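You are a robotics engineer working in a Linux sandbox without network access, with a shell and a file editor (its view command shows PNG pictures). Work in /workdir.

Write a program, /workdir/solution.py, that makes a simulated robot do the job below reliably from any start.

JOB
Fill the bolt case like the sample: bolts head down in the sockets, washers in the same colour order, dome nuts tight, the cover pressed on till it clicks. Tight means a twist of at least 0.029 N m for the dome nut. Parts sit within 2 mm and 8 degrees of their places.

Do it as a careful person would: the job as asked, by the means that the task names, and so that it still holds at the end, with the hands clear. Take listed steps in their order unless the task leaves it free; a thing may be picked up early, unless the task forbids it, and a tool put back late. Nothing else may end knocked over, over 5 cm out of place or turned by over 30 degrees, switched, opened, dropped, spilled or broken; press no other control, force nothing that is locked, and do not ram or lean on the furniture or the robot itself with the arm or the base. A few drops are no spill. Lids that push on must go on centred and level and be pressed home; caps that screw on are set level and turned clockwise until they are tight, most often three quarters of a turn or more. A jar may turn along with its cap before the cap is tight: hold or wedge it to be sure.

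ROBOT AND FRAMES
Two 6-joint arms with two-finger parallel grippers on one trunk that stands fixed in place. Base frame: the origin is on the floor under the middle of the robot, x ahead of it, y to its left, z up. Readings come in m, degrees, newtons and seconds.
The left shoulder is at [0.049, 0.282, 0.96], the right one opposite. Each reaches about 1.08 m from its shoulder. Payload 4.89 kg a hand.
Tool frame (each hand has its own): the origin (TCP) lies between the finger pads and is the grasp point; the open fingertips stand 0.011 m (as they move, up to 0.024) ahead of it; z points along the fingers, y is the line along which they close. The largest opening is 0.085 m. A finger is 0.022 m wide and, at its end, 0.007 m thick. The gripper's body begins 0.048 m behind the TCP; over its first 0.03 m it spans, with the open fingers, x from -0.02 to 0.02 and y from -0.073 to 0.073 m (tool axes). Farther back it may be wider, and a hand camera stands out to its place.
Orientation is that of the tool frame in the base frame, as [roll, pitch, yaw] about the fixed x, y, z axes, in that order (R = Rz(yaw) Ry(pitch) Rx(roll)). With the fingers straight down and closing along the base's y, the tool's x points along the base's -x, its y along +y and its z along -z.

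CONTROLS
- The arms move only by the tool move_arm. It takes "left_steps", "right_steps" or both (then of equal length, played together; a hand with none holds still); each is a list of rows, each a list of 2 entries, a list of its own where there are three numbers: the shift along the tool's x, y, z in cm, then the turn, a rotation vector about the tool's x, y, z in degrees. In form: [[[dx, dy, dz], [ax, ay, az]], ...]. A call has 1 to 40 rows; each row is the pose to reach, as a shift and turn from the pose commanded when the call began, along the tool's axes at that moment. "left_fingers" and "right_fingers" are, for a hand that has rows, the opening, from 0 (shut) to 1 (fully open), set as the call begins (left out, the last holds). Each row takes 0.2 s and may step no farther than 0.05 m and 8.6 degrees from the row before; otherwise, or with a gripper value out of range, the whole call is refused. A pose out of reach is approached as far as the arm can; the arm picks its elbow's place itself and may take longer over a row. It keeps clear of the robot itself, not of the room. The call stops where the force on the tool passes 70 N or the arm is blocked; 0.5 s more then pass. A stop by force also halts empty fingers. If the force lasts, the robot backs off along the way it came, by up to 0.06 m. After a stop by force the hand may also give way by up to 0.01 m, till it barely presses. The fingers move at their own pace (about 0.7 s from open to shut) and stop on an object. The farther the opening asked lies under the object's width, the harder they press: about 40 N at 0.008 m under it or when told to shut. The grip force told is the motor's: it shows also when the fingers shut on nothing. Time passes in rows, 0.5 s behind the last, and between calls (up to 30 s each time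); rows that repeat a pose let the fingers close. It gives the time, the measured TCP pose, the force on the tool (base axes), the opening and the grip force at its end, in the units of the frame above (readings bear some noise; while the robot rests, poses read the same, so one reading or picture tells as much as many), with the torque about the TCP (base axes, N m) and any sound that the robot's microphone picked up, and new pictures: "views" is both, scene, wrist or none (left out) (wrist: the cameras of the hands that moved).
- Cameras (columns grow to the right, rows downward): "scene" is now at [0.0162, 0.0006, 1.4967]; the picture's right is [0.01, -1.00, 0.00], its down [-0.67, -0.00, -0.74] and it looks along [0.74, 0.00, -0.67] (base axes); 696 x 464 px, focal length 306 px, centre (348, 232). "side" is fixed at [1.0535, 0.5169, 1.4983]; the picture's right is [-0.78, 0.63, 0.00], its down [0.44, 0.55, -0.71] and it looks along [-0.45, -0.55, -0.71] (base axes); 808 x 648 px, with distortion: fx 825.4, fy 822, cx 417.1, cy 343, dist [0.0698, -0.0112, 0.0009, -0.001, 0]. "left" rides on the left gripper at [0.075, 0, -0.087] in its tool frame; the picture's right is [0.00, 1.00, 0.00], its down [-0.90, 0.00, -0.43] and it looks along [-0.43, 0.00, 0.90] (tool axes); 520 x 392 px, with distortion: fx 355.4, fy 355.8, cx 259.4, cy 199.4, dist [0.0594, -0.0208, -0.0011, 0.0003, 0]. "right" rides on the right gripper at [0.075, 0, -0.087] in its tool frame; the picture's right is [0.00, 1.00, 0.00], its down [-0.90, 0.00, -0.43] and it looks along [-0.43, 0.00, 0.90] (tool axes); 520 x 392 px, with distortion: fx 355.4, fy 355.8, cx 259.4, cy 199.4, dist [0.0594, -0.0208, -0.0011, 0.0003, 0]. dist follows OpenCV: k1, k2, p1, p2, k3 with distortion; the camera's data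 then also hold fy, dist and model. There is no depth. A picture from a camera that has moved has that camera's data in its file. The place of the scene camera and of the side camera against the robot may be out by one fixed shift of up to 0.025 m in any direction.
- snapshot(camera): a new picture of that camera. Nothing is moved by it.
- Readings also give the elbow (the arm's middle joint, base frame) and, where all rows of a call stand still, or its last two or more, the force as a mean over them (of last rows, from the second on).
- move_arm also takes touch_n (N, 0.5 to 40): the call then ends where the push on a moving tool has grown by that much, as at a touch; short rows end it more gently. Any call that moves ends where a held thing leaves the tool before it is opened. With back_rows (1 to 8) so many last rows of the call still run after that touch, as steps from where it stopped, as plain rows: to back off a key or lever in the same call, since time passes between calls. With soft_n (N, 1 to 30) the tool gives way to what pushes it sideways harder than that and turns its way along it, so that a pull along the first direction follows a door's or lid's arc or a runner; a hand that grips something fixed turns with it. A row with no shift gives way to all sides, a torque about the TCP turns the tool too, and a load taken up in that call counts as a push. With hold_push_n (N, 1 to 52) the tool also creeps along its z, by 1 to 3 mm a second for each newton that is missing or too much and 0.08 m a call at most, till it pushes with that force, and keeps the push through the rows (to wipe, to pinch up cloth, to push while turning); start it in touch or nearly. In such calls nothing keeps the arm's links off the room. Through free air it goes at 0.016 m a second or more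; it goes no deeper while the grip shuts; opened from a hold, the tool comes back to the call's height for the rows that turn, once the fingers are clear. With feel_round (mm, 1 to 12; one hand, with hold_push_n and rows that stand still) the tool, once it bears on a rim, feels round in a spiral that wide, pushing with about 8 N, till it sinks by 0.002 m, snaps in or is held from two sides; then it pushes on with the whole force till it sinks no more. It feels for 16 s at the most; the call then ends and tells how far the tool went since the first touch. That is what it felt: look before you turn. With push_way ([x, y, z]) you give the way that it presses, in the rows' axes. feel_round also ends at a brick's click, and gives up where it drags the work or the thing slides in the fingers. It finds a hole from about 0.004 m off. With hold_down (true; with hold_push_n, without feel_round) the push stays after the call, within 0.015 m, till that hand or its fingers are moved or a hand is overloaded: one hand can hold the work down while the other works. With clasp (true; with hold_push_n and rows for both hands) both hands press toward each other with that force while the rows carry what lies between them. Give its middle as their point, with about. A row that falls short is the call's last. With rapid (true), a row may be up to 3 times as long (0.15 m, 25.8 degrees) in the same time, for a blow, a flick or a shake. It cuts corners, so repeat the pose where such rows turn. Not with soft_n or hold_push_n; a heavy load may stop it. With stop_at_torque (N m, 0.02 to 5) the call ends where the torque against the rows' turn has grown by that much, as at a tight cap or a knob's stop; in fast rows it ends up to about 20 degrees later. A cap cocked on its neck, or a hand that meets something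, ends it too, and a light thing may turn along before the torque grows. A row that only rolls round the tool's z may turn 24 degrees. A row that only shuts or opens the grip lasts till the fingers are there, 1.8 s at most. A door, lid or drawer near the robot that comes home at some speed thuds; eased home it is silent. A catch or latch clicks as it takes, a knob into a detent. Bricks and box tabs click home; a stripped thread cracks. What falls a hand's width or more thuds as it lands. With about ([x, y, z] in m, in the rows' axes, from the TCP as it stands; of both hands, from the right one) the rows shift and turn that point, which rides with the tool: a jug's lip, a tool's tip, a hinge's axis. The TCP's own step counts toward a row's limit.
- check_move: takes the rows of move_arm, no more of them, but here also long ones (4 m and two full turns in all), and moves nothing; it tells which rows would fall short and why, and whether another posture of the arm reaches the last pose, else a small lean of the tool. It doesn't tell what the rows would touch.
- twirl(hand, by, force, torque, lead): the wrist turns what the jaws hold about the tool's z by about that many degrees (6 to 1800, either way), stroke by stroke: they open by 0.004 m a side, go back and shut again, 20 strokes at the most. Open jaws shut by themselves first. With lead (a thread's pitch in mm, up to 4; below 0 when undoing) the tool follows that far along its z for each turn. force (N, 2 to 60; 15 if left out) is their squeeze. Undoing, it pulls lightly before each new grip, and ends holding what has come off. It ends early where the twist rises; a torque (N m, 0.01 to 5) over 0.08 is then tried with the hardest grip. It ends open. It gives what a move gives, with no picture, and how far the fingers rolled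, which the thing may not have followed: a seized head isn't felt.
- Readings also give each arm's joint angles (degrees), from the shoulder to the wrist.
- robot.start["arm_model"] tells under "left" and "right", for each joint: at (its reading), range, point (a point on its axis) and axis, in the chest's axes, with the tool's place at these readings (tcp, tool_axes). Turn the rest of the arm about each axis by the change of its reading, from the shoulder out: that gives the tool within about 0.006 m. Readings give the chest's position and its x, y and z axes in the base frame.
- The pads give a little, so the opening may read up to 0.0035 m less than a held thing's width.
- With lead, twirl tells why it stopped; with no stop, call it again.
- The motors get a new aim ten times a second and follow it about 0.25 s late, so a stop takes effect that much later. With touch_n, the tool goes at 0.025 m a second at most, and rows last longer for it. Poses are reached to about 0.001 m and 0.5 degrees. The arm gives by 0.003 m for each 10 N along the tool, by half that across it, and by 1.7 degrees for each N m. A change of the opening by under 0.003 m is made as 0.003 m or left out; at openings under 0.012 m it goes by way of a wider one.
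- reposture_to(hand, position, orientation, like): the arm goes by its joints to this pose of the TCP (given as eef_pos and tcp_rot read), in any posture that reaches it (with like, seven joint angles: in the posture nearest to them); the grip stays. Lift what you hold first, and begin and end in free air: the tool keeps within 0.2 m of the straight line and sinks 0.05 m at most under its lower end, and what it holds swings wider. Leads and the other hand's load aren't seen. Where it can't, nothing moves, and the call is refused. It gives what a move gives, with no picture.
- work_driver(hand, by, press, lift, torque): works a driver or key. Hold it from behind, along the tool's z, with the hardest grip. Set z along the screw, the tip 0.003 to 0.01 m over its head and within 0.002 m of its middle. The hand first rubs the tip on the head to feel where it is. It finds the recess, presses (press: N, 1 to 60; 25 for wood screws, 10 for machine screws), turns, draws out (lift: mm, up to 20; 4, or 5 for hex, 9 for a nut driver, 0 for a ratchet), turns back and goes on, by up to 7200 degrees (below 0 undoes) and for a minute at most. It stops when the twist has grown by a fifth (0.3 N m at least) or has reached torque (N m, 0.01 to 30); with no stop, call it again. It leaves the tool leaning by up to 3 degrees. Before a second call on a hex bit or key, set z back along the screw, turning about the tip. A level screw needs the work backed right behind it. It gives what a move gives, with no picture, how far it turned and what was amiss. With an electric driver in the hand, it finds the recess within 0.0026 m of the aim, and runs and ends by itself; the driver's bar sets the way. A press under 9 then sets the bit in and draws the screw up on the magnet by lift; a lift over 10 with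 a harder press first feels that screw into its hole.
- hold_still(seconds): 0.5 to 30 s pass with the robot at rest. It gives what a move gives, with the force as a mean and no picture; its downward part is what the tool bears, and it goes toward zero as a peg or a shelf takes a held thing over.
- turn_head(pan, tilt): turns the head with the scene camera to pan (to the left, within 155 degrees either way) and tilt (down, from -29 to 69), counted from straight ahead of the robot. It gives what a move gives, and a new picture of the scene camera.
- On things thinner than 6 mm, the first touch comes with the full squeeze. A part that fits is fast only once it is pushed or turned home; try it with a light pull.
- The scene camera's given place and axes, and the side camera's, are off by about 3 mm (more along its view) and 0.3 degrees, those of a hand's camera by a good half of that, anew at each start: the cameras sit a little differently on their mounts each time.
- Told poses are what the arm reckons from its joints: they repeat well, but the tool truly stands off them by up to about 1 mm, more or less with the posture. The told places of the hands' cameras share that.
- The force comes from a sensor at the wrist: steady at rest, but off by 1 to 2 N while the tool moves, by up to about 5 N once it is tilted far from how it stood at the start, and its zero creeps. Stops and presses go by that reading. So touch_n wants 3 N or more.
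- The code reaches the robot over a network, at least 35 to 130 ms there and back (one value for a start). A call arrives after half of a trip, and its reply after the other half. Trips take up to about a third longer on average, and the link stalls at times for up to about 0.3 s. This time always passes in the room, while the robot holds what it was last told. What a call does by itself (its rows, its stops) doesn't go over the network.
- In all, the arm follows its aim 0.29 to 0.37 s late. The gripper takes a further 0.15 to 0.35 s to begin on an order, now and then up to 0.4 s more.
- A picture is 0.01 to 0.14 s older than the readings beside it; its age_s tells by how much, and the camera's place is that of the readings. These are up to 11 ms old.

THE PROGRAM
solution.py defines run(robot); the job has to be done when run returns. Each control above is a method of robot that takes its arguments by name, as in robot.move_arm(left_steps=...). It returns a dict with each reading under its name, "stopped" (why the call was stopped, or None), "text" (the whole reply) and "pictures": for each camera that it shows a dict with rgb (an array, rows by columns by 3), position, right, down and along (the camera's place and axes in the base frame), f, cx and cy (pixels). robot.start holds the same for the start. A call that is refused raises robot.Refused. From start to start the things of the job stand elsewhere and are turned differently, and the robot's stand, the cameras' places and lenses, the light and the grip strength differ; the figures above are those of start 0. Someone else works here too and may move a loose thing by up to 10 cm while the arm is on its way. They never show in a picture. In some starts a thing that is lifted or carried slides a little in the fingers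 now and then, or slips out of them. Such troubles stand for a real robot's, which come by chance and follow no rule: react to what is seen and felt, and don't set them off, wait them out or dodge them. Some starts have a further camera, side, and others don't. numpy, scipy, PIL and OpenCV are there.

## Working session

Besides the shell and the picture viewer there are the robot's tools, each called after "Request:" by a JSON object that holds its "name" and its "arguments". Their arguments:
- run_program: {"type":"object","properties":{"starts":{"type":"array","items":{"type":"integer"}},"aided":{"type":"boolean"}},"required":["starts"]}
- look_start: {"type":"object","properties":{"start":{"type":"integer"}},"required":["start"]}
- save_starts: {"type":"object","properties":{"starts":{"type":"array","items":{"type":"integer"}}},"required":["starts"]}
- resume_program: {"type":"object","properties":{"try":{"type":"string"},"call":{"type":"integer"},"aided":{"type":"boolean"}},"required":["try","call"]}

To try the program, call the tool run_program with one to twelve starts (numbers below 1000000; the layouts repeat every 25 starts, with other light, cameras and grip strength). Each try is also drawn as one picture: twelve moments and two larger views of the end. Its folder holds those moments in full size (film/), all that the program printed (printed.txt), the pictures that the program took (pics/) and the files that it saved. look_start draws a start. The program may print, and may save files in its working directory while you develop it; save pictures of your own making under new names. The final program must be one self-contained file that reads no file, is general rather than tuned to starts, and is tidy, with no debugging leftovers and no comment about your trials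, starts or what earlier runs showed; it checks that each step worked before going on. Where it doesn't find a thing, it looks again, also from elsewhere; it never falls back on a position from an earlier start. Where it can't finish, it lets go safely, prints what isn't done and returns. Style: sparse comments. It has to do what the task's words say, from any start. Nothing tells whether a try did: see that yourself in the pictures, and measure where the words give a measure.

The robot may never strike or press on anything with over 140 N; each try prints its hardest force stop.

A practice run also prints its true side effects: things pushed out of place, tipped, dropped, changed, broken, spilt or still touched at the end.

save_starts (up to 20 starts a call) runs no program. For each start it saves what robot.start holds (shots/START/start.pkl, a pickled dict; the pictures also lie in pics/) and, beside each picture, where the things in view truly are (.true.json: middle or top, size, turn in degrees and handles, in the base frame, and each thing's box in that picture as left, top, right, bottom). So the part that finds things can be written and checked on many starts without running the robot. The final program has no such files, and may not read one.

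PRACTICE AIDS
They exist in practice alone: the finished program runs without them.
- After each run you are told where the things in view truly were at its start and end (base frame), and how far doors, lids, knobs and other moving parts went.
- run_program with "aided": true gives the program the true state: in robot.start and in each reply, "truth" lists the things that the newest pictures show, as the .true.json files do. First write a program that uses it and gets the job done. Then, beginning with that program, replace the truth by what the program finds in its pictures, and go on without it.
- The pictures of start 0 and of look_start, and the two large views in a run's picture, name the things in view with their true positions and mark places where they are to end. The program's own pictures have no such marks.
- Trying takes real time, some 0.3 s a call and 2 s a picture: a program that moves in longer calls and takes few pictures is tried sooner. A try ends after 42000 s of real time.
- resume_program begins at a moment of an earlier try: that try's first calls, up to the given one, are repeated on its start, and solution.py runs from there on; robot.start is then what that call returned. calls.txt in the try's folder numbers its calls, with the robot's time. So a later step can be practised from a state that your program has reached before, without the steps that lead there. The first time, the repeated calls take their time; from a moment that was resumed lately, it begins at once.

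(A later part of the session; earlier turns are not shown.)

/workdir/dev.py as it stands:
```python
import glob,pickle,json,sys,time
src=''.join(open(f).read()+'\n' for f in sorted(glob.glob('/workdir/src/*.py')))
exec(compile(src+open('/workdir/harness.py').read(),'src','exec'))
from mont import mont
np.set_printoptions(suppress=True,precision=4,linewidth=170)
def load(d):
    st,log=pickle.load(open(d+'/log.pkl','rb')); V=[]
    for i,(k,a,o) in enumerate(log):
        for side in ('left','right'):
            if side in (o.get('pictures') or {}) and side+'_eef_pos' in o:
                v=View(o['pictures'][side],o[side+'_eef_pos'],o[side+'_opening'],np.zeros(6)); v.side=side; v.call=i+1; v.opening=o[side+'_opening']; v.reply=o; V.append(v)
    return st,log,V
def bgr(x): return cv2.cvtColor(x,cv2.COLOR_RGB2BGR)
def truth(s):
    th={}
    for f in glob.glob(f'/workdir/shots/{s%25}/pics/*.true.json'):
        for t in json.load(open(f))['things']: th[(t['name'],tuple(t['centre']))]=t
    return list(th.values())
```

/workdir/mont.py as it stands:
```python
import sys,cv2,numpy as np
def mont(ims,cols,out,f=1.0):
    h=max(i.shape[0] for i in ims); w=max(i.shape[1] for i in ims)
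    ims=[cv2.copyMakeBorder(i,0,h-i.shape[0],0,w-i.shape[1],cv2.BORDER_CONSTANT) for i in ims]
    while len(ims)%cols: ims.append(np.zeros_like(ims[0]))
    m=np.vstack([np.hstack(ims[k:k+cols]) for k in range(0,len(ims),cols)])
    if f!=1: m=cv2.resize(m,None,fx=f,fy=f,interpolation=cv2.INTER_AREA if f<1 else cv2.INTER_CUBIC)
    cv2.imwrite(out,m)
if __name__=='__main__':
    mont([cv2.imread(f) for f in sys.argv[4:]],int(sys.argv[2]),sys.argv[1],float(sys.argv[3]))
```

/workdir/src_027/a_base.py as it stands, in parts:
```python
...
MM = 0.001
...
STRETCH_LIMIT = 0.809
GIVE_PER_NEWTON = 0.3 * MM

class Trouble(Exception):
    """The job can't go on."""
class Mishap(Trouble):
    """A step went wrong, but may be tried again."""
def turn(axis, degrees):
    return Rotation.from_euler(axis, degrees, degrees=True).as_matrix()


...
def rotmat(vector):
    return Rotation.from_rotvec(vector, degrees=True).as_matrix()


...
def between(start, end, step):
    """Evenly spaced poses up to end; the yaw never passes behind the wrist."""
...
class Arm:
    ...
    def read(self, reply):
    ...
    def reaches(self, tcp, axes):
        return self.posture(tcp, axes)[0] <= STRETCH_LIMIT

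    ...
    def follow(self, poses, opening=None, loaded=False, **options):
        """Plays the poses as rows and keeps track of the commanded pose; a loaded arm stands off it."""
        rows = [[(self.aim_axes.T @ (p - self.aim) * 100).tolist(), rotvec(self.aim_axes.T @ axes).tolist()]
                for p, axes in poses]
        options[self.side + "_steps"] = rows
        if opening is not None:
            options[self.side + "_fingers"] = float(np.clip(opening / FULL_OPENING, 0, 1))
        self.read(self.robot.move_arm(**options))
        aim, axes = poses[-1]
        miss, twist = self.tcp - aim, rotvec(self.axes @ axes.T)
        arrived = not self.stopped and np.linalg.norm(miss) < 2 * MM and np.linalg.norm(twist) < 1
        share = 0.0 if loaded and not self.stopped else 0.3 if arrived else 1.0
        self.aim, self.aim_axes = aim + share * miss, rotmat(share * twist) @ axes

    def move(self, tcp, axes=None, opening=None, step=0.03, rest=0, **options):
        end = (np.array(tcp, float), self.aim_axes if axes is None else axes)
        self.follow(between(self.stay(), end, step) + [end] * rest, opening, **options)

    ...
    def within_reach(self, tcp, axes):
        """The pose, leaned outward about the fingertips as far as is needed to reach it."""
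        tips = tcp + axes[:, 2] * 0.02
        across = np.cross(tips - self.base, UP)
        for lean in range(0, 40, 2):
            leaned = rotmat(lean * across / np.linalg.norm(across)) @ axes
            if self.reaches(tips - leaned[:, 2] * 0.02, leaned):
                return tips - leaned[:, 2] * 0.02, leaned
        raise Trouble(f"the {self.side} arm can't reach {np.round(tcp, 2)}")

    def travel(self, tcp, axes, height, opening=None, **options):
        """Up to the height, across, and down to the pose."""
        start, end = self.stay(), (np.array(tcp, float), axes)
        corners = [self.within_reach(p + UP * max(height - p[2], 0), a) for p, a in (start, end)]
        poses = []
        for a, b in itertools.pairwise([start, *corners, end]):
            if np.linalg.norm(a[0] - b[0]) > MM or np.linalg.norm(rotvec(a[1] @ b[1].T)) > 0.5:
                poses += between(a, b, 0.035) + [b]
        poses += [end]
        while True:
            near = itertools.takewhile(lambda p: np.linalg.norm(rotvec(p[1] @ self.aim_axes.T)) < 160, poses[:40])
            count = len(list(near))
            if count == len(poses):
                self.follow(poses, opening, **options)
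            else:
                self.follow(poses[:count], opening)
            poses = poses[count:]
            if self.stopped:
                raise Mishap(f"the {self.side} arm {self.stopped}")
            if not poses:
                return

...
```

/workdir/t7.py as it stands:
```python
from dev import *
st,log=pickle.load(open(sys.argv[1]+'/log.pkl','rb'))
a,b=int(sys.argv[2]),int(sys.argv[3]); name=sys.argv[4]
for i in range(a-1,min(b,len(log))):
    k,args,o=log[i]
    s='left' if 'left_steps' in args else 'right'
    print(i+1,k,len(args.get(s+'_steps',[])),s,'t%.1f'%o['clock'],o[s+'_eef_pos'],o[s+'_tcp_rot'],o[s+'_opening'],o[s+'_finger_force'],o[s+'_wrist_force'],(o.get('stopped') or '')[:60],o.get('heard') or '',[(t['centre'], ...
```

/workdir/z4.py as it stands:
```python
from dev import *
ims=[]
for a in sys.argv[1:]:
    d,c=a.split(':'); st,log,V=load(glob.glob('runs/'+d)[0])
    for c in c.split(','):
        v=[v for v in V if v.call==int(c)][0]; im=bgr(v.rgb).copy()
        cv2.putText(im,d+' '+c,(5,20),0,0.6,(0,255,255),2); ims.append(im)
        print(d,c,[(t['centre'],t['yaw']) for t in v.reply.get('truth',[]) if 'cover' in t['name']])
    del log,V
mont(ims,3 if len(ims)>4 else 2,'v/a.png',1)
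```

```bash
cd /workdir; python - <<'E'
from dev import *
st,log=pickle.load(open('runs/027_start21/log.pkl','rb'))
for i in range(334,341):
    k,a,o=log[i]
    print(i+1,list(o.keys()) if i==334 else ''); print(o['text'][:900]); print()
# texts with unusual starts
import collections,re
c=collections.Counter(re.sub(r'[-\d.]+','N',o['text'].split('\n')[0])[:160] for k,a,o in log)
print(c)
E
sed -n 276,290p runs/027_start21/debug.txt
```

```text
335 ['stopped', 'text', 'clock', 'left_eef_pos', 'left_tcp_rot', 'left_wrist_force', 'left_moment', 'left_opening', 'left_finger_force', 'left_joint angles', 'left_elbow', 'left hand out of reach, approached as far as the arm can', 'right_eef_pos', 'right_tcp_rot', 'right_wrist_force', 'right_moment', 'right_opening', 'right_finger_force', 'right_joint angles', 'right_elbow', "left joints allow a turn about the tool's z of", 'chest position', 'chest axes', 'head pan, tilt', 'truth', 'pictures']
clock: 831.0
left_eef_pos: [0.9025, 0.0688, 0.9183]
left_tcp_rot: [-179.8, 2.3, 172.4]
left_wrist_force: [-0.5, 0.3, 0.7]
left_moment: [-0.05, -0.08, 0.01]
left_opening: 0.02
left_finger_force: 0.0
left_joint angles: [14.2, 75.4, 0.0, 1.5, 79.2, 90.1, 6.7]
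left_elbow: [0.457, 0.3122, 1.0671]
left hand out of reach, approached as far as the arm can: row 5 (row 5: joint 3 at its end (1 is at the shoulder); short by 0.008 m and 7.0 degrees)
right_eef_pos: [0.5401, -0.4201, 1.0588]
right_tcp_rot: [-180.0, 0.1, 180.0]
right_wrist_force: [-0.1, -0.1, -1.6]
right_moment: [0.01, 0.01, 0.01]
right_opening: 0.0
right_finger_force: 26.5
right_joint angles: [-16.2, -3.0, 0.0, 105.3, 102.4, 90.0, -16.2]
right_elbow: [0.0413, -0.407, 1.384]
left joints allow a turn about the tool's z of: [180.0, -160.0]
chest position: [0.0001, -0.0001, 0.9601]
chest axes: [[1.0, 0.0, 0.0], [0.0, 1.0, 0.0], [0.0, 0.0,

336 
clock: 832.6
left_eef_pos: [0.9021, 0.0708, 0.9174]
left_tcp_rot: [-179.7, 2.0, 173.9]
left_wrist_force: [-0.2, 0.6, 0.4]
left_moment: [-0.09, -0.02, 0.0]
left_opening: 0.02
left_finger_force: 0.1
left_joint angles: [14.1, 75.6, 0.0, 1.2, 78.8, 90.0, 8.0]
left_elbow: [0.458, 0.313, 1.066]
left hand out of reach, approached as far as the arm can: row 1 (row 1: joint 3 at its end (1 is at the shoulder); short by 0.008 m and 6.0 degrees)
right_eef_pos: [0.54, -0.4201, 1.0587]
right_tcp_rot: [-180.0, 0.1, 180.0]
right_wrist_force: [-0.2, -0.2, -1.4]
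right_moment: [0.04, -0.01, 0.01]
right_opening: 0.0
right_finger_force: 25.6
right_joint angles: [-16.2, -3.0, 0.0, 105.3, 102.4, 90.0, -16.2]
right_elbow: [0.0413, -0.407, 1.384]
left joints allow a turn about the tool's z of: [180.0, -160.0]
chest position: [0.0001, -0.0001, 0.9601]
chest axes: [[1.0, 0.0, 0.0], [0.0, 1.0, 0.0], [0.0, 0.0, 1.0

337 
clock: 835.1
left_eef_pos: [0.9167, 0.0909, 0.8986]
left_tcp_rot: [-179.6, 2.4, 173.8]
left_wrist_force: [-0.2, 0.1, 0.0]
left_moment: [-0.04, -0.05, 0.0]
left_opening: 0.02
left_finger_force: 0.0
left_joint angles: [12.6, 77.0, 0.0, 1.2, 80.5, 89.9, 6.4]
left_elbow: [0.4632, 0.3231, 1.0559]
left hand out of reach, approached as far as the arm can: row 9 (row 9: joint 3 at its end (1 is at the shoulder); short by 0.005 m and 0.0 degrees)
right_eef_pos: [0.54, -0.4202, 1.0587]
right_tcp_rot: [-180.0, 0.1, 180.0]
right_wrist_force: [0.0, -0.1, -1.6]
right_moment: [0.02, 0.02, 0.01]
right_opening: 0.0
right_finger_force: 26.5
right_joint angles: [-16.2, -3.0, 0.0, 105.3, 102.4, 90.0, -16.2]
right_elbow: [0.0413, -0.407, 1.384]
left joints allow a turn about the tool's z of: [180.0, -160.0]
chest position: [0.0001, -0.0001, 0.9601]
chest axes: [[1.0, 0.0, 0.0], [0.0, 1.0, 0.0], [0.0, 0.0, 1.

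338 
clock: 837.3
left_eef_pos: [0.9167, 0.0908, 0.8986]
left_tcp_rot: [-179.6, 2.4, 173.8]
left_wrist_force: [-0.2, 0.3, -0.3]
left_mean force: [-0.38, 0.1, -0.21]
left_moment: [-0.07, -0.05, 0.0]
left_opening: 0.0
left_finger_force: 27.6
left_joint angles: [12.6, 77.0, 0.0, 1.2, 80.5, 89.9, 6.4]
left_elbow: [0.4632, 0.3231, 1.0559]
right_eef_pos: [0.54, -0.4202, 1.0587]
right_tcp_rot: [-180.0, 0.1, 180.0]
right_wrist_force: [0.2, -0.2, -1.4]
right_mean force: [-0.02, -0.13, -1.41]
right_moment: [0.02, 0.05, 0.0]
right_opening: 0.0
right_finger_force: 26.6
right_joint angles: [-16.2, -3.0, 0.0, 105.3, 102.4, 90.0, -16.2]
right_elbow: [0.0413, -0.407, 1.384]
left joints allow a turn about the tool's z of: [180.0, -160.0]
chest position: [0.0001, -0.0001, 0.9601]
chest axes: [[1.0, 0.0, 0.0], [0.0, 1.0, 0.0], [0.0, 0.0, 1.0]]
head pan, tilt: [7.2, 40.6]

339 
clock: 839.4
left_eef_pos: [0.9167, 0.0908, 0.8986]
left_tcp_rot: [-179.6, 2.4, 173.8]
left_wrist_force: [-0.6, 0.0, -0.4]
left_mean force: [-0.37, 0.13, -0.24]
left_moment: [-0.01, -0.1, 0.01]
left_opening: 0.02
left_finger_force: 0.0
left_joint angles: [12.6, 77.0, 0.0, 1.2, 80.5, 89.9, 6.4]
left_elbow: [0.4632, 0.3231, 1.0559]
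right_eef_pos: [0.5401, -0.4202, 1.0587]
right_tcp_rot: [-180.0, 0.1, 180.0]
right_wrist_force: [0.0, -0.3, -1.5]
right_mean force: [0.0, -0.13, -1.41]
right_moment: [0.04, 0.02, 0.01]
right_opening: 0.0
right_finger_force: 26.7
right_joint angles: [-16.2, -3.0, 0.0, 105.3, 102.4, 90.0, -16.2]
right_elbow: [0.0413, -0.407, 1.384]
left joints allow a turn about the tool's z of: [180.0, -160.0]
chest position: [0.0001, -0.0001, 0.9601]
chest axes: [[1.0, 0.0, 0.0], [0.0, 1.0, 0.0], [0.0, 0.0, 1.0]]
head pan, tilt: [7.2, 40.6]

340 
clock: 843.7
left_eef_pos: [0.984, 0.1644, 0.867]
left_tcp_rot: [179.8, 30.4, 101.3]
left_wrist_force: [-0.2, -0.7, 1.1]
left_mean force: [0.19, -0.65, 0.75]
left_moment: [0.17, -0.06, -0.02]
left_opening: 0.02
left_finger_force: 0.0
left_joint angles: [0.1, 74.0, 0.0, 18.0, 98.9, 60.3, -76.7]
left_elbow: [0.4679, 0.4121, 1.077]
right_eef_pos: [0.54, -0.4202, 1.0587]
right_tcp_rot: [-180.0, 0.1, 180.0]
right_wrist_force: [0.3, -0.2, -1.2]
right_mean force: [0.06, -0.28, -1.09]
right_moment: [0.02, 0.08, 0.01]
right_opening: 0.0
right_finger_force: 26.2
right_joint angles: [-16.2, -3.0, 0.0, 105.3, 102.4, 90.0, -16.2]
right_elbow: [0.0413, -0.407, 1.384]
left joints allow a turn about the tool's z of: [90.0, -250.0]
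chest position: [0.0001, -0.0001, 0.9601]
chest axes: [[1.0, 0.0, 0.0], [0.0, 1.0, 0.0], [0.0, 0.0, 1.0]]
head pan, tilt: [7.2, 40.6]

341 
clock: 851.2
left_eef_pos: [0.5402, 0.4192, 1.0604]
left_tcp_rot: [-179.9, -0.1, 180.0]
left_wrist_force: [-0.6, 0.0, -0.3]
left_mean force: [-0.94, 0.45, -0.25]
left_moment: [-0.01, -0.1, 0.0]
left_opening: 0.02
left_finger_force: 0.1
left_joint angles: [-16.2, -2.9, 0.0, 105.0, 101.9, 89.9, -16.2]
left_elbow: [0.0409, 0.4069, 1.384]
right_eef_pos: [0.54, -0.4202, 1.0587]
right_tcp_rot: [-180.0, 0.1, 180.0]
right_wrist_force: [-0.2, -0.4, -1.1]
right_mean force: [-0.09, -0.52, -1.15]
right_moment: [0.04, 0.0, 0.01]
right_opening: 0.0
right_finger_force: 26.3
right_joint angles: [-16.2, -3.0, 0.0, 105.3, 102.4, 90.0, -16.2]
right_elbow: [0.0413, -0.407, 1.384]
left joints allow a turn about the tool's z of: [160.0, -190.0]
chest position: [0.0001, -0.0001, 0.9601]
chest axes: [[1.0, 0.0, 0.0], [0.0, 1.0, 0.0], [0.0, 0.0, 1.0]]
head pan, tilt: [7.2, 40.6]

Counter({'clock: N': 370})
[334] relay to [ 0.7696 -0.0654  0.8011] None
[334] pick nut [986.8 156.2 799.4] yaw 8 sh 0.81 hue 0 b -0.91 left 126.6 -7.5 -40 98.44 -120
[335]   look nut [985.8 156.7 799.4] yaw 12 sh 0.62 hue 0 b -0.25
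[335]       blob nut [985.8 156.7 799.4] yaw 12 sh 0.62 hue 0 b -0.24
[338]   grip 0 27.6 wash(901,103,820 y-152 t0) bolt(901,102,821 y30 t0)
[339] MISHAP the grip missed the nut
[339] pick nut [985.8 156.7 799.4] yaw 12 sh 0.81 hue 0 b -0.25 left 94.27 5 30 -78.4 30
[340]   look nut [985.3 154.4 799.4] yaw 2 sh 0.48 hue 0 b -0.16
[340]       blob nut [985.2 154.4 799.4] yaw 1 sh 0.47 hue 0 b -0.17
[340] MISHAP there is no room to grip the nut
[340] MISHAP a nut is out of reach
[342]       cover cover [811.7  45.4 800.4] yaw 0 sh 0.77 hue 0 b 0.00
[342]       blob lying bolt [782.2  17.1 800.4] yaw 184 sh 0.45 hue 0 b 0.00
[342]       blob lying nut [790.   62.1 800.4] yaw 12 sh 0.40 hue 0 b -0.08
[342]       blob lying nut [790.  -33.8 800.4] yaw -2 sh 0.49 hue 0 b -0.09
```

```bash
cd /workdir; cat > t13.py <<'E'
import pickle,glob,collections,re,sys
c=collections.Counter(); ex={}
for d in sys.argv[1:]:
    try: st,log=pickle.load(open(d+'/log.pkl','rb'))
    except Exception as e: continue
    for i,(k,a,o) in enumerate(log):
        for key in o:
            kk=key.replace('left','S').replace('right','S'); c[kk]+=1; ex.setdefault(kk,[]).append((d,i+1,str(o[key])[:120]) if kk not in('pictures','truth','text') else None)
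for k,v in c.items(): print(v,k, ex[k][:12] if v<200 else '')
E
python t13.py runs/026_* runs/027_* | cut -c1-1500
```

```text
6651 stopped 
6651 text 
6651 clock 
13302 S_eef_pos 
13302 S_tcp_rot 
13302 S_wrist_force 
5294 S_mean force 
13302 S_moment 
13302 S_opening 
13302 S_finger_force 
13302 S_joint angles 
13302 S_elbow 
6651 S joints allow a turn about the tool's z of 
6651 chest position 
6651 chest axes 
6651 head pan, tilt 
6651 truth 
6651 pictures 
40 stopped in row 9 (S hand) [('runs/026_start10', 18, "the force on the tool changed by as much as was asked; the commanded pose now lies on the row's line, as far along as th"), ('runs/026_start10', 31, "the force on the tool changed by as much as was asked; the commanded pose now lies on the row's line, as far along as th"), ('runs/026_start10', 176, "the force on the tool changed by as much as was asked; the commanded pose now lies on the row's line, as far along as th"), ('runs/026_start10', 253, "the force on the tool changed by as much as was asked; the commanded pose now lies on the row's line, as far along as th"), ('runs/026_start10', 395, "the force on the tool changed by as much as was asked; the commanded pose now lies on the row's line, as far along as th"), ('runs/026_start14', 153, "the force on the tool changed by as much as was asked; the commanded pose now lies on the row's line, as far along as th"), ('runs/026_start14', 253, "the force on the tool changed by as much as was asked; the commanded pose now lies on the row's line, as far along as th"), ('runs/026_start14', 325, "the force on the tool changed by as much as was asked; the commanded pose now lies on the row's line, as far along as th"), ('runs/026_start14', 402, "the force on the tool changed by as much as was asked; the commanded pose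 now lies on the row's line, as far along as th"), ('runs/026_start16', 60, "the force on the tool changed by as much as was asked; the commanded pose now lies on t
37 stopped in row 13 (S hand) [('runs/026_start10', 48, "the force on the tool changed by as much as was asked; the commanded pose now lies on the row's line, as far along as th"), ('runs/026_start10', 69, "the force on the tool changed by as much as was asked; the commanded pose now lies on the row's line, as far along as th"), ('runs/026_start16', 18, "the force on the tool changed by as much as was asked; the commanded pose now lies on the row's line, as far along as th"), ('runs/026_start18', 75, "the force on the tool changed by as much as was asked; the commanded pose now lies on the row's line, as far along as th"), ('runs/026_start18', 80, "the force on the tool changed by as much as was asked; the commanded pose now lies on the row's line, as far along as th"), ('runs/026_start18', 116, "the force on the tool changed by as much as was asked; the commanded pose now lies on the row's line, as far along as th"), ('runs/026_start2', 57, "the force on the tool changed by as much as was asked; the commanded pose now lies on the row's line, as far along as th"), ('runs/026_start2', 71, "the force on the tool changed by as much as was asked; the commanded pose now lies on the row's line, as far along as th"), ('runs/026_start2', 454, "the force on the tool changed by as much as was asked; the commanded pose now lies on the row's line, as far along as th"), ('runs/026_start20', 40, "the force on the tool changed by as much as was asked; the commanded pose now lies on the row'
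57 stopped in row 11 (S hand) [('runs/026_start10', 53, "the force on the tool changed by as much as was asked; the commanded pose now lies on the row's line, as far along as th"), ('runs/026_start10', 74, "the force on the tool changed by as much as was asked; the commanded pose now lies on the row's line, as far along as th"), ('runs/026_start10', 90, "the force on the tool changed by as much as was asked; the commanded pose now lies on the row's line, as far along as th"), ('runs/026_start10', 245, "the force on the tool changed by as much as was asked; the commanded pose now lies on the row's line, as far along as th"), ('runs/026_start10', 316, "the force on the tool changed by as much as was asked; the commanded pose now lies on the row's line, as far along as th"), ('runs/026_start14', 70, "the force on the tool changed by as much as was asked; the commanded pose now lies on the row's line, as far along as th"), ('runs/026_start14', 240, "the force on the tool changed by as much as was asked; the commanded pose now lies on the row's line, as far along as th"), ('runs/026_start14', 465, "the force on the tool changed by as much as was asked; the commanded pose now lies on the row's line, as far along as th"), ('runs/026_start14', 477, "the force on the tool changed by as much as was asked; the commanded pose now lies on the row's line, as far along as th"), ('runs/026_start16', 65, "the force on the tool changed by as much as was asked; the commanded pose now lies on th
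100 stopped in row 12 (S hand) [('runs/026_start10', 95, "the force on the tool changed by as much as was asked; the commanded pose now lies on the row's line, as far along as th"), ('runs/026_start10', 106, "the force on the tool changed by as much as was asked; the commanded pose now lies on the row's line, as far along as th"), ('runs/026_start10', 111, "the force on the tool changed by as much as was asked; the commanded pose now lies on the row's line, as far along as th"), ('runs/026_start10', 384, "the force on the tool changed by as much as was asked; the commanded pose now lies on the row's line, as far along as th"), ('runs/026_start10', 452, "the force on the tool changed by as much as was asked; the commanded pose now lies on the row's line, as far along as th"), ('runs/026_start10', 465, "the force on the tool changed by as much as was asked; the commanded pose now lies on the row's line, as far along as th"), ('runs/026_start14', 43, "the force on the tool changed by as much as was asked; the commanded pose now lies on the row's line, as far along as th"), ('runs/026_start14', 48, "the force on the tool changed by as much as was asked; the commanded pose now lies on the row's line, as far along as th"), ('runs/026_start14', 78, "the force on the tool changed by as much as was asked; the commanded pose now lies on the row's line, as far along as th"), ('runs/026_start14', 83, "the force on the tool changed by as much as was asked; the commanded pose now lies on t
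42 stopped in row 21 (S hand) [('runs/026_start10', 120, "the force on the tool changed by as much as was asked; the commanded pose now lies on the row's line, as far along as th"), ('runs/026_start10', 134, "the force on the tool changed by as much as was asked; the commanded pose now lies on the row's line, as far along as th"), ('runs/026_start10', 148, "the force on the tool changed by as much as was asked; the commanded pose now lies on the row's line, as far along as th"), ('runs/026_start10', 158, "the force on the tool changed by as much as was asked; the commanded pose now lies on the row's line, as far along as th"), ('runs/026_start14', 106, "the force on the tool changed by as much as was asked; the commanded pose now lies on the row's line, as far along as th"), ('runs/026_start14', 118, "the force on the tool changed by as much as was asked; the commanded pose now lies on the row's line, as far along as th"), ('runs/026_start14', 128, "the force on the tool changed by as much as was asked; the commanded pose now lies on the row's line, as far along as th"), ('runs/026_start14', 138, "the force on the tool changed by as much as was asked; the commanded pose now lies on the row's line, as far along as th"), ('runs/026_start18', 106, "the force on the tool changed by as much as was asked; the commanded pose now lies on the row's line, as far along as th"), ('runs/026_start18', 154, "the force on the tool changed by as much as was asked; the commanded pose now lies 
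33 stopped in row 10 (S hand) [('runs/026_start10', 333, "the force on the tool changed by as much as was asked; the commanded pose now lies on the row's line, as far along as th"), ('runs/026_start14', 29, "the force on the tool changed by as much as was asked; the commanded pose now lies on the row's line, as far along as th"), ('runs/026_start14', 65, "the force on the tool changed by as much as was asked; the commanded pose now lies on the row's line, as far along as th"), ('runs/026_start14', 91, "the force on the tool changed by as much as was asked; the commanded pose now lies on the row's line, as far along as th"), ('runs/026_start18', 297, "the force on the tool changed by as much as was asked; the commanded pose now lies on the row's line, as far along as th"), ('runs/026_start2', 148, "the force on the tool changed by as much as was asked; the commanded pose now lies on the row's line, as far along as th"), ('runs/026_start2', 289, "the force on the tool changed by as much as was asked; the commanded pose now lies on the row's line, as far along as th"), ('runs/026_start20', 59, "the force on the tool changed by as much as was asked; the commanded pose now lies on the row's line, as far along as th"), ('runs/026_start20', 142, "the force on the tool changed by as much as was asked; the commanded pose now lies on the row's line, as far along as th"), ('runs/026_start21', 46, "the force on the tool changed by as much as was asked; the commanded pose now lies on the 
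17 stopped in row 14 (S hand) [('runs/026_start10', 471, "the force on the tool changed by as much as was asked; the commanded pose now lies on the row's line, as far along as th"), ('runs/026_start14', 483, "the force on the tool changed by as much as was asked; the commanded pose now lies on the row's line, as far along as th"), ('runs/026_start16', 31, "the force on the tool changed by as much as was asked; the commanded pose now lies on the row's line, as far along as th"), ('runs/026_start18', 452, "the force on the tool changed by as much as was asked; the commanded pose now lies on the row's line, as far along as th"), ('runs/026_start18', 457, "the force on the tool changed by as much as was asked; the commanded pose now lies on the row's line, as far along as th"), ('runs/026_start2', 449, "the force on the tool changed by as much as was asked; the commanded pose now lies on the row's line, as far along as th"), ('runs/026_start20', 344, "the force on the tool changed by as much as was asked; the commanded pose now lies on the row's line, as far along as th"), ('runs/026_start21', 109, "the force on the tool changed by as much as was asked; the commanded pose now lies on the row's line, as far along as th"), ('runs/026_start22', 439, "the force on the tool changed by as much as was asked; the commanded pose now lies on the row's line, as far along as th"), ('runs/026_start22', 455, "the force on the tool changed by as much as was asked; the commanded pose now lies on
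12 heard [('runs/026_start10', 472, 'snap'), ('runs/026_start14', 484, 'snap'), ('runs/026_start18', 458, 'snap'), ('runs/026_start2', 455, 'snap'), ('runs/026_start22', 456, 'snap'), ('runs/026_start6', 504, 'snap'), ('runs/026_start7', 452, 'snap'), ('runs/026_start8', 439, 'snap'), ('runs/026_start9', 481, 'snap'), ('runs/027_start16', 129, 'thud'), ('runs/027_start20', 420, 'snap'), ('runs/027_start9', 417, 'snap')]
15 stopped in row 8 (S hand) [('runs/026_start14', 16, "the force on the tool changed by as much as was asked; the commanded pose now lies on the row's line, as far along as th"), ('runs/026_start18', 16, "the force on the tool changed by as much as was asked; the commanded pose now lies on the row's line, as far along as th"), ('runs/026_start18', 29, "the force on the tool changed by as much as was asked; the commanded pose now lies on the row's line, as far along as th"), ('runs/026_start18', 230, "the force on the tool changed by as much as was asked; the commanded pose now lies on the row's line, as far along as th"), ('runs/026_start2', 16, "the force on the tool changed by as much as was asked; the commanded pose now lies on the row's line, as far along as th"), ('runs/026_start2', 29, "the force on the tool changed by as much as was asked; the commanded pose now lies on the row's line, as far along as th"), ('runs/026_start2', 226, "the force on the tool changed by as much as was asked; the commanded pose now lies on the row's line, as far along as th"), ('runs/026_start2', 305, "the force on the tool changed by as much as was asked; the commanded pose now lies on the row's line, as far along as th"), ('runs/026_start22', 232, "the force on the tool changed by as much as was asked; the commanded pose now lies on the row's line, as far along as th"),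 ('runs/026_start22', 298, "the force on the tool changed by as much as was asked; the commanded pose now lies on the row
6 stopped in row 22 (S hand) [('runs/026_start18', 127, "the force on the tool changed by as much as was asked; the commanded pose now lies on the row's line, as far along as th"), ('runs/026_start2', 138, "the force on the tool changed by as much as was asked; the commanded pose now lies on the row's line, as far along as th"), ('runs/026_start20', 122, "the force on the tool changed by as much as was asked; the commanded pose now lies on the row's line, as far along as th"), ('runs/026_start20', 132, "the force on the tool changed by as much as was asked; the commanded pose now lies on the row's line, as far along as th"), ('runs/026_start7', 113, "the force on the tool changed by as much as was asked; the commanded pose now lies on the row's line, as far along as th"), ('runs/027_start20', 118, "the force on the tool changed by as much as was asked; the commanded pose now lies on the row's line, as far along as th")]
9 stopped in row 20 (S hand) [('runs/026_start18', 142, "the force on the tool changed by as much as was asked; the commanded pose now lies on the row's line, as far along as th"), ('runs/026_start21', 149, "the force on the tool changed by as much as was asked; the commanded pose now lies on the row's line, as far along as th"), ('runs/026_start21', 159, "the force on the tool changed by as much as was asked; the commanded pose now lies on the row's line, as far along as th"), ('runs/026_start22', 115, "the force on the tool changed by as much as was asked; the commanded pose now lies on the row's line, as far along as th"), ('runs/026_start22', 139, "the force on the tool changed by as much as was asked; the commanded pose now lies on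 the row's line, as far along as th"), ('runs/026_start6', 147, "the force on the tool changed by as much as was asked; the commanded pose now lies on the row's line, as far along as th"), ('runs/026_start9', 114, "the force on the tool changed by as much as was asked; the commanded pose now lies on the row's line, as far along as th"), ('runs/026_start9', 142, "the force on the tool changed by as much as was asked; the commanded pose now lies on the row's line, as far along as th"), ('runs/027_start9', 114, "the force on the tool changed by as much as was asked; the commanded pose now lies on the row's line, as far along as th")]
5 stopped in row 15 (S hand) [('runs/026_start18', 438, "the force on the tool changed by as much as was asked; the commanded pose now lies on the row's line, as far along as th"), ('runs/026_start21', 355, "the force on the tool changed by as much as was asked; the commanded pose now lies on the row's line, as far along as th"), ('runs/026_start7', 451, "the force on the tool changed by as much as was asked; the commanded pose now lies on the row's line, as far along as th"), ('runs/026_start9', 430, "the force on the tool changed by as much as was asked; the commanded pose now lies on the row's line, as far along as th"), ('runs/026_start9', 456, "the force on the tool changed by as much as was asked; the commanded pose now lies on the row's line, as far along as th")]
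1 stopped in row 7 (S hand) [('runs/026_start7', 16, "the force on the tool changed by as much as was asked; the commanded pose now lies on the row's line, as far along as th")]
1 stopped in row 5 (S hand) [('runs/026_start7', 29, "the force on the tool changed by as much as was asked; the commanded pose now lies on the row's line, as far along as th")]
3 S hand out of reach, approached as far as the arm can [('runs/027_start21', 335, 'row 5 (row 5: joint 3 at its end (1 is at the shoulder); short by 0.008 m and 7.0 degrees)'), ('runs/027_start21', 336, 'row 1 (row 1: joint 3 at its end (1 is at the shoulder); short by 0.008 m and 6.0 degrees)'), ('runs/027_start21', 337, 'row 9 (row 9: joint 3 at its end (1 is at the shoulder); short by 0.005 m and 0.0 degrees)')]
```

```bash
cd /workdir; python - <<'E'
import re
def sub(f,a,b,n=1):
    s=open(f).read(); assert s.count(a)>=1,(f,a); assert n!=1 or s.count(a)==1,(f,a,s.count(a)); open(f,'w').write(s.replace(a,b))
A='src/a_base.py'
sub(A,"GIVE_PER_NEWTON = 0.3 * MM","GIVE_PER_NEWTON = 0.3 * MM")
sub(A,"""        self.aim, self.aim_axes = aim + share * miss, rotmat(share * twist) @ axes
""","""        self.aim, self.aim_axes = aim + share * miss, rotmat(share * twist) @ axes
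        if "out of reach" in self.reply["text"]:
            self.aim, self.aim_axes = self.tcp, self.axes
            raise Mishap(f"the {self.side} arm fell short of a pose")
""")
sub(A,'''        raise Trouble(f"the {self.side} arm can't reach {np.round(tcp, 2)}")
''','''        raise Mishap(f"the {self.side} arm can't reach {np.round(tcp, 2)}")

    def drawn_in(self, tcp, axes):
        """The pose, shifted toward the shoulder as far as is needed to reach it."""
        inward = (self.base - tcp) * [1, 1, 0]
        shifted = (tcp + inward * share for share in np.arange(0, 0.4, 0.004))
        return next((p for p in shifted if self.reaches(p, axes)), tcp), axes
''')
sub(A,"""                poses += between(a, b, 0.035) + [b]
""","""                path = between(a, b, 0.035)
                if a is corners[0] and not all(self.reaches(*pose) for pose in path):
                    path = [self.drawn_in(*pose) for pose in between(a, b, 0.015)]
                poses += path + [b]
""")
E
python - <<'E'
from dev import *
import numpy as np
R=[]
for s in range(25):
    T=truth(s); tr=[t for t in T if 'tray' in t['name'] and 'sample' not in t['name']]; sa=[t for t in T if 'sample' in t['name']]
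    if s==0: print([(t['name'],t['centre'],t['size']) for t in T if not any(k in t['name'] for k in('bolt','nut','washer')) or 'tray' in t['name'] or 'sample' in t['name'] or 'case' in t['name']])
    if tr and sa: print(s,np.round((np.array(sa[0]['centre'])-tr[0]['centre'])@turn('z',tr[0]['yaw'])*1000,1),tr[0]['yaw'],sa[0]['yaw'],end=' | ')
E
grep -n 'blob' runs/027_start16/debug.txt | sed -n '/\[13[0-2]\]/p' | head -30
```

```text
[('clear case cover', [0.716, 0.051, 0.817], [0.168, 0.05, 0.034]), ('bolt case tray', [0.8, -0.005, 0.81], [0.17, 0.052, 0.014]), ('finished sample', [0.895, -0.005, 0.834], [0.18, 0.056, 0.068])]
0 [ 0. 95. 24.] -90.0 -90.0 | 2 [ 0. 95. 24.] -90.0 -90.0 | 7 [ 0. 95. 24.] -90.0 -90.0 | 10 [ 0. 95. 24.] -90.0 -90.0 | 13 [ 0. 95. 24.] -90.0 -90.0 | 15 [ 0. 95. 24.] -90.0 -90.0 | 172:[130]       blob lying nut [701.4 142.9 799.7] yaw 13 sh 0.39 hue 0 b -0.01
173:[130]       blob lying nut [714.4 117.4 799.7] yaw 6 sh 0.33 hue 0 b -0.03
174:[130]       blob lying nut [719.2  75.6 799.7] yaw 1 sh 0.31 hue 0 b -0.07
175:[130]       blob lying bolt [724.5  42.  799.7] yaw 0 sh 0.32 hue 0 b 0.02
176:[130]       blob lying nut [719.9  -7.2 799.7] yaw 283 sh 0.33 hue 0 b -0.02
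177:[130]       blob washer [728.9 171.9 799.7] yaw 0 sh 0.14 hue 3 b 0.00
178:[130]       blob nut [792.7 246.9 799.7] yaw 50 sh 0.61 hue 0 b -0.10
179:[131]       blob lying nut [666.  133.4 799.7] yaw 285 sh 0.35 hue 0 b -0.01
180:[131]       blob lying nut [670.6 115.8 799.7] yaw 100 sh 0.38 hue 0 b -0.01
181:[131]       blob lying nut [703.1 139.8 799.7] yaw 9 sh 0.43 hue 0 b -0.06
182:[131]       blob lying bolt [719.   93.6 799.7] yaw 12 sh 0.40 hue 0 b 0.05
183:[131]       blob lying bolt [720.3  81.5 799.7] yaw 10 sh 0.40 hue 0 b 0.16
184:[131]       blob washer [731.6 178.4 799.7] yaw 0 sh 0.14 hue -27 b 0.00
185:[131]       blob lying nut [793.  247.4 799.7] yaw 127 sh 0.55 hue 0 b -0.02
186:[131]       blob washer [828.  234.9 799.7] yaw 0 sh 0.51 hue -138 b 0.00
188:[132]       blob lying bolt [664.9 139.5 799.7] yaw 272 sh 0.52 hue 0 b 0.07
189:[132]       blob lying nut [658.6  82.6 799.7] yaw 192 sh 0.53 hue 0 b -0.24
190:[132]       blob lying bolt [668.5  27.1 799.7] yaw 198 sh 0.35 hue 0 b 0.06
191:[132]       blob lying bolt [677.6 -38.4 799.7] yaw 101 sh 0.46 hue 0 b 0.13
192:[132]       blob bolt [677.  -22.7 799.7] yaw 32 sh 0.32 hue 0 b 0.06
193:[132]       blob lying bolt [705.1 148.5 799.7] yaw 190 sh 0.41 hue 0 b 0.06
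194:[132]       blob lying bolt [711.9  93.6 799.7] yaw 188 sh 0.47 hue 0 b 0.13
195:[132]       blob lying bolt [723.1  61.3 799.7] yaw -4 sh 0.49 hue 0 b 0.12
196:[132]       blob lying bolt [717.5  45.8 799.7] yaw 189 sh 0.51 hue 0 b 0.11
197:[132]       blob lying bolt [721.2  15.1 799.7] yaw 191 sh 0.55 hue 0 b 0.12
198:[132]       blob washer [734.7 168.4 799.7] yaw 0 sh 0.14 hue 29 b 0.00
199:[132]       blob washer [827.8 235.6 799.7] yaw 0 sh 0.70 hue -139 b 0.00
200:[132]       blob nut [ 849.2 -113.8  799.7] yaw 7 sh 0.78 hue 0 b -0.17
```

```bash
cd /workdir; python z4.py 027_start16:130,131,132,133 ; python t7.py runs/027_start16 130 131 washer | cut -c1-700
```

```text
027_start16 130 [([0.694, 0.063, 0.817], -83.0)]
027_start16 131 [([0.694, 0.063, 0.817], -83.0)]
027_start16 132 [([0.694, 0.063, 0.817], -83.0)]
130 move_arm 4 left t347.6 [0.7396, 0.1162, 0.9488] [179.9, 5.9, 179.9] 0.0846 0.0 [0.1, -0.3, 0.1]   [([0.828, 0.235, 0.803], 81.0, 0), ([0.771, 0.398, 0.803], 50.0, 0), ([0.729, 0.172, 0.81], 144.0, 90), ([0.8, -0.012, 0.82], -90.0, 0)]
131 move_arm 9 left t357.9 [0.7459, 0.1047, 0.9486] [-179.9, 6.0, -129.9] 0.0846 0.0 [0.1, 0.0, 0.3]   [([0.828, 0.235, 0.803], 81.0, 0), ([0.771, 0.398, 0.803], 50.0, 0), ([0.729, 0.172, 0.81], 144.0, 90), ([0.8, -0.012, 0.82], -90.0, 0)]Traceback (most recent call last):
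  File "/workdir/z4.py", line 6, in <module>
    v=[v for v in V if v.call==int(c)][0]; im=bgr(v.rgb).copy()
      ~~~~~~~~~~~~~~~~~~~~~~~~~~~~~~~~^^^
IndexError: list index out of range
```

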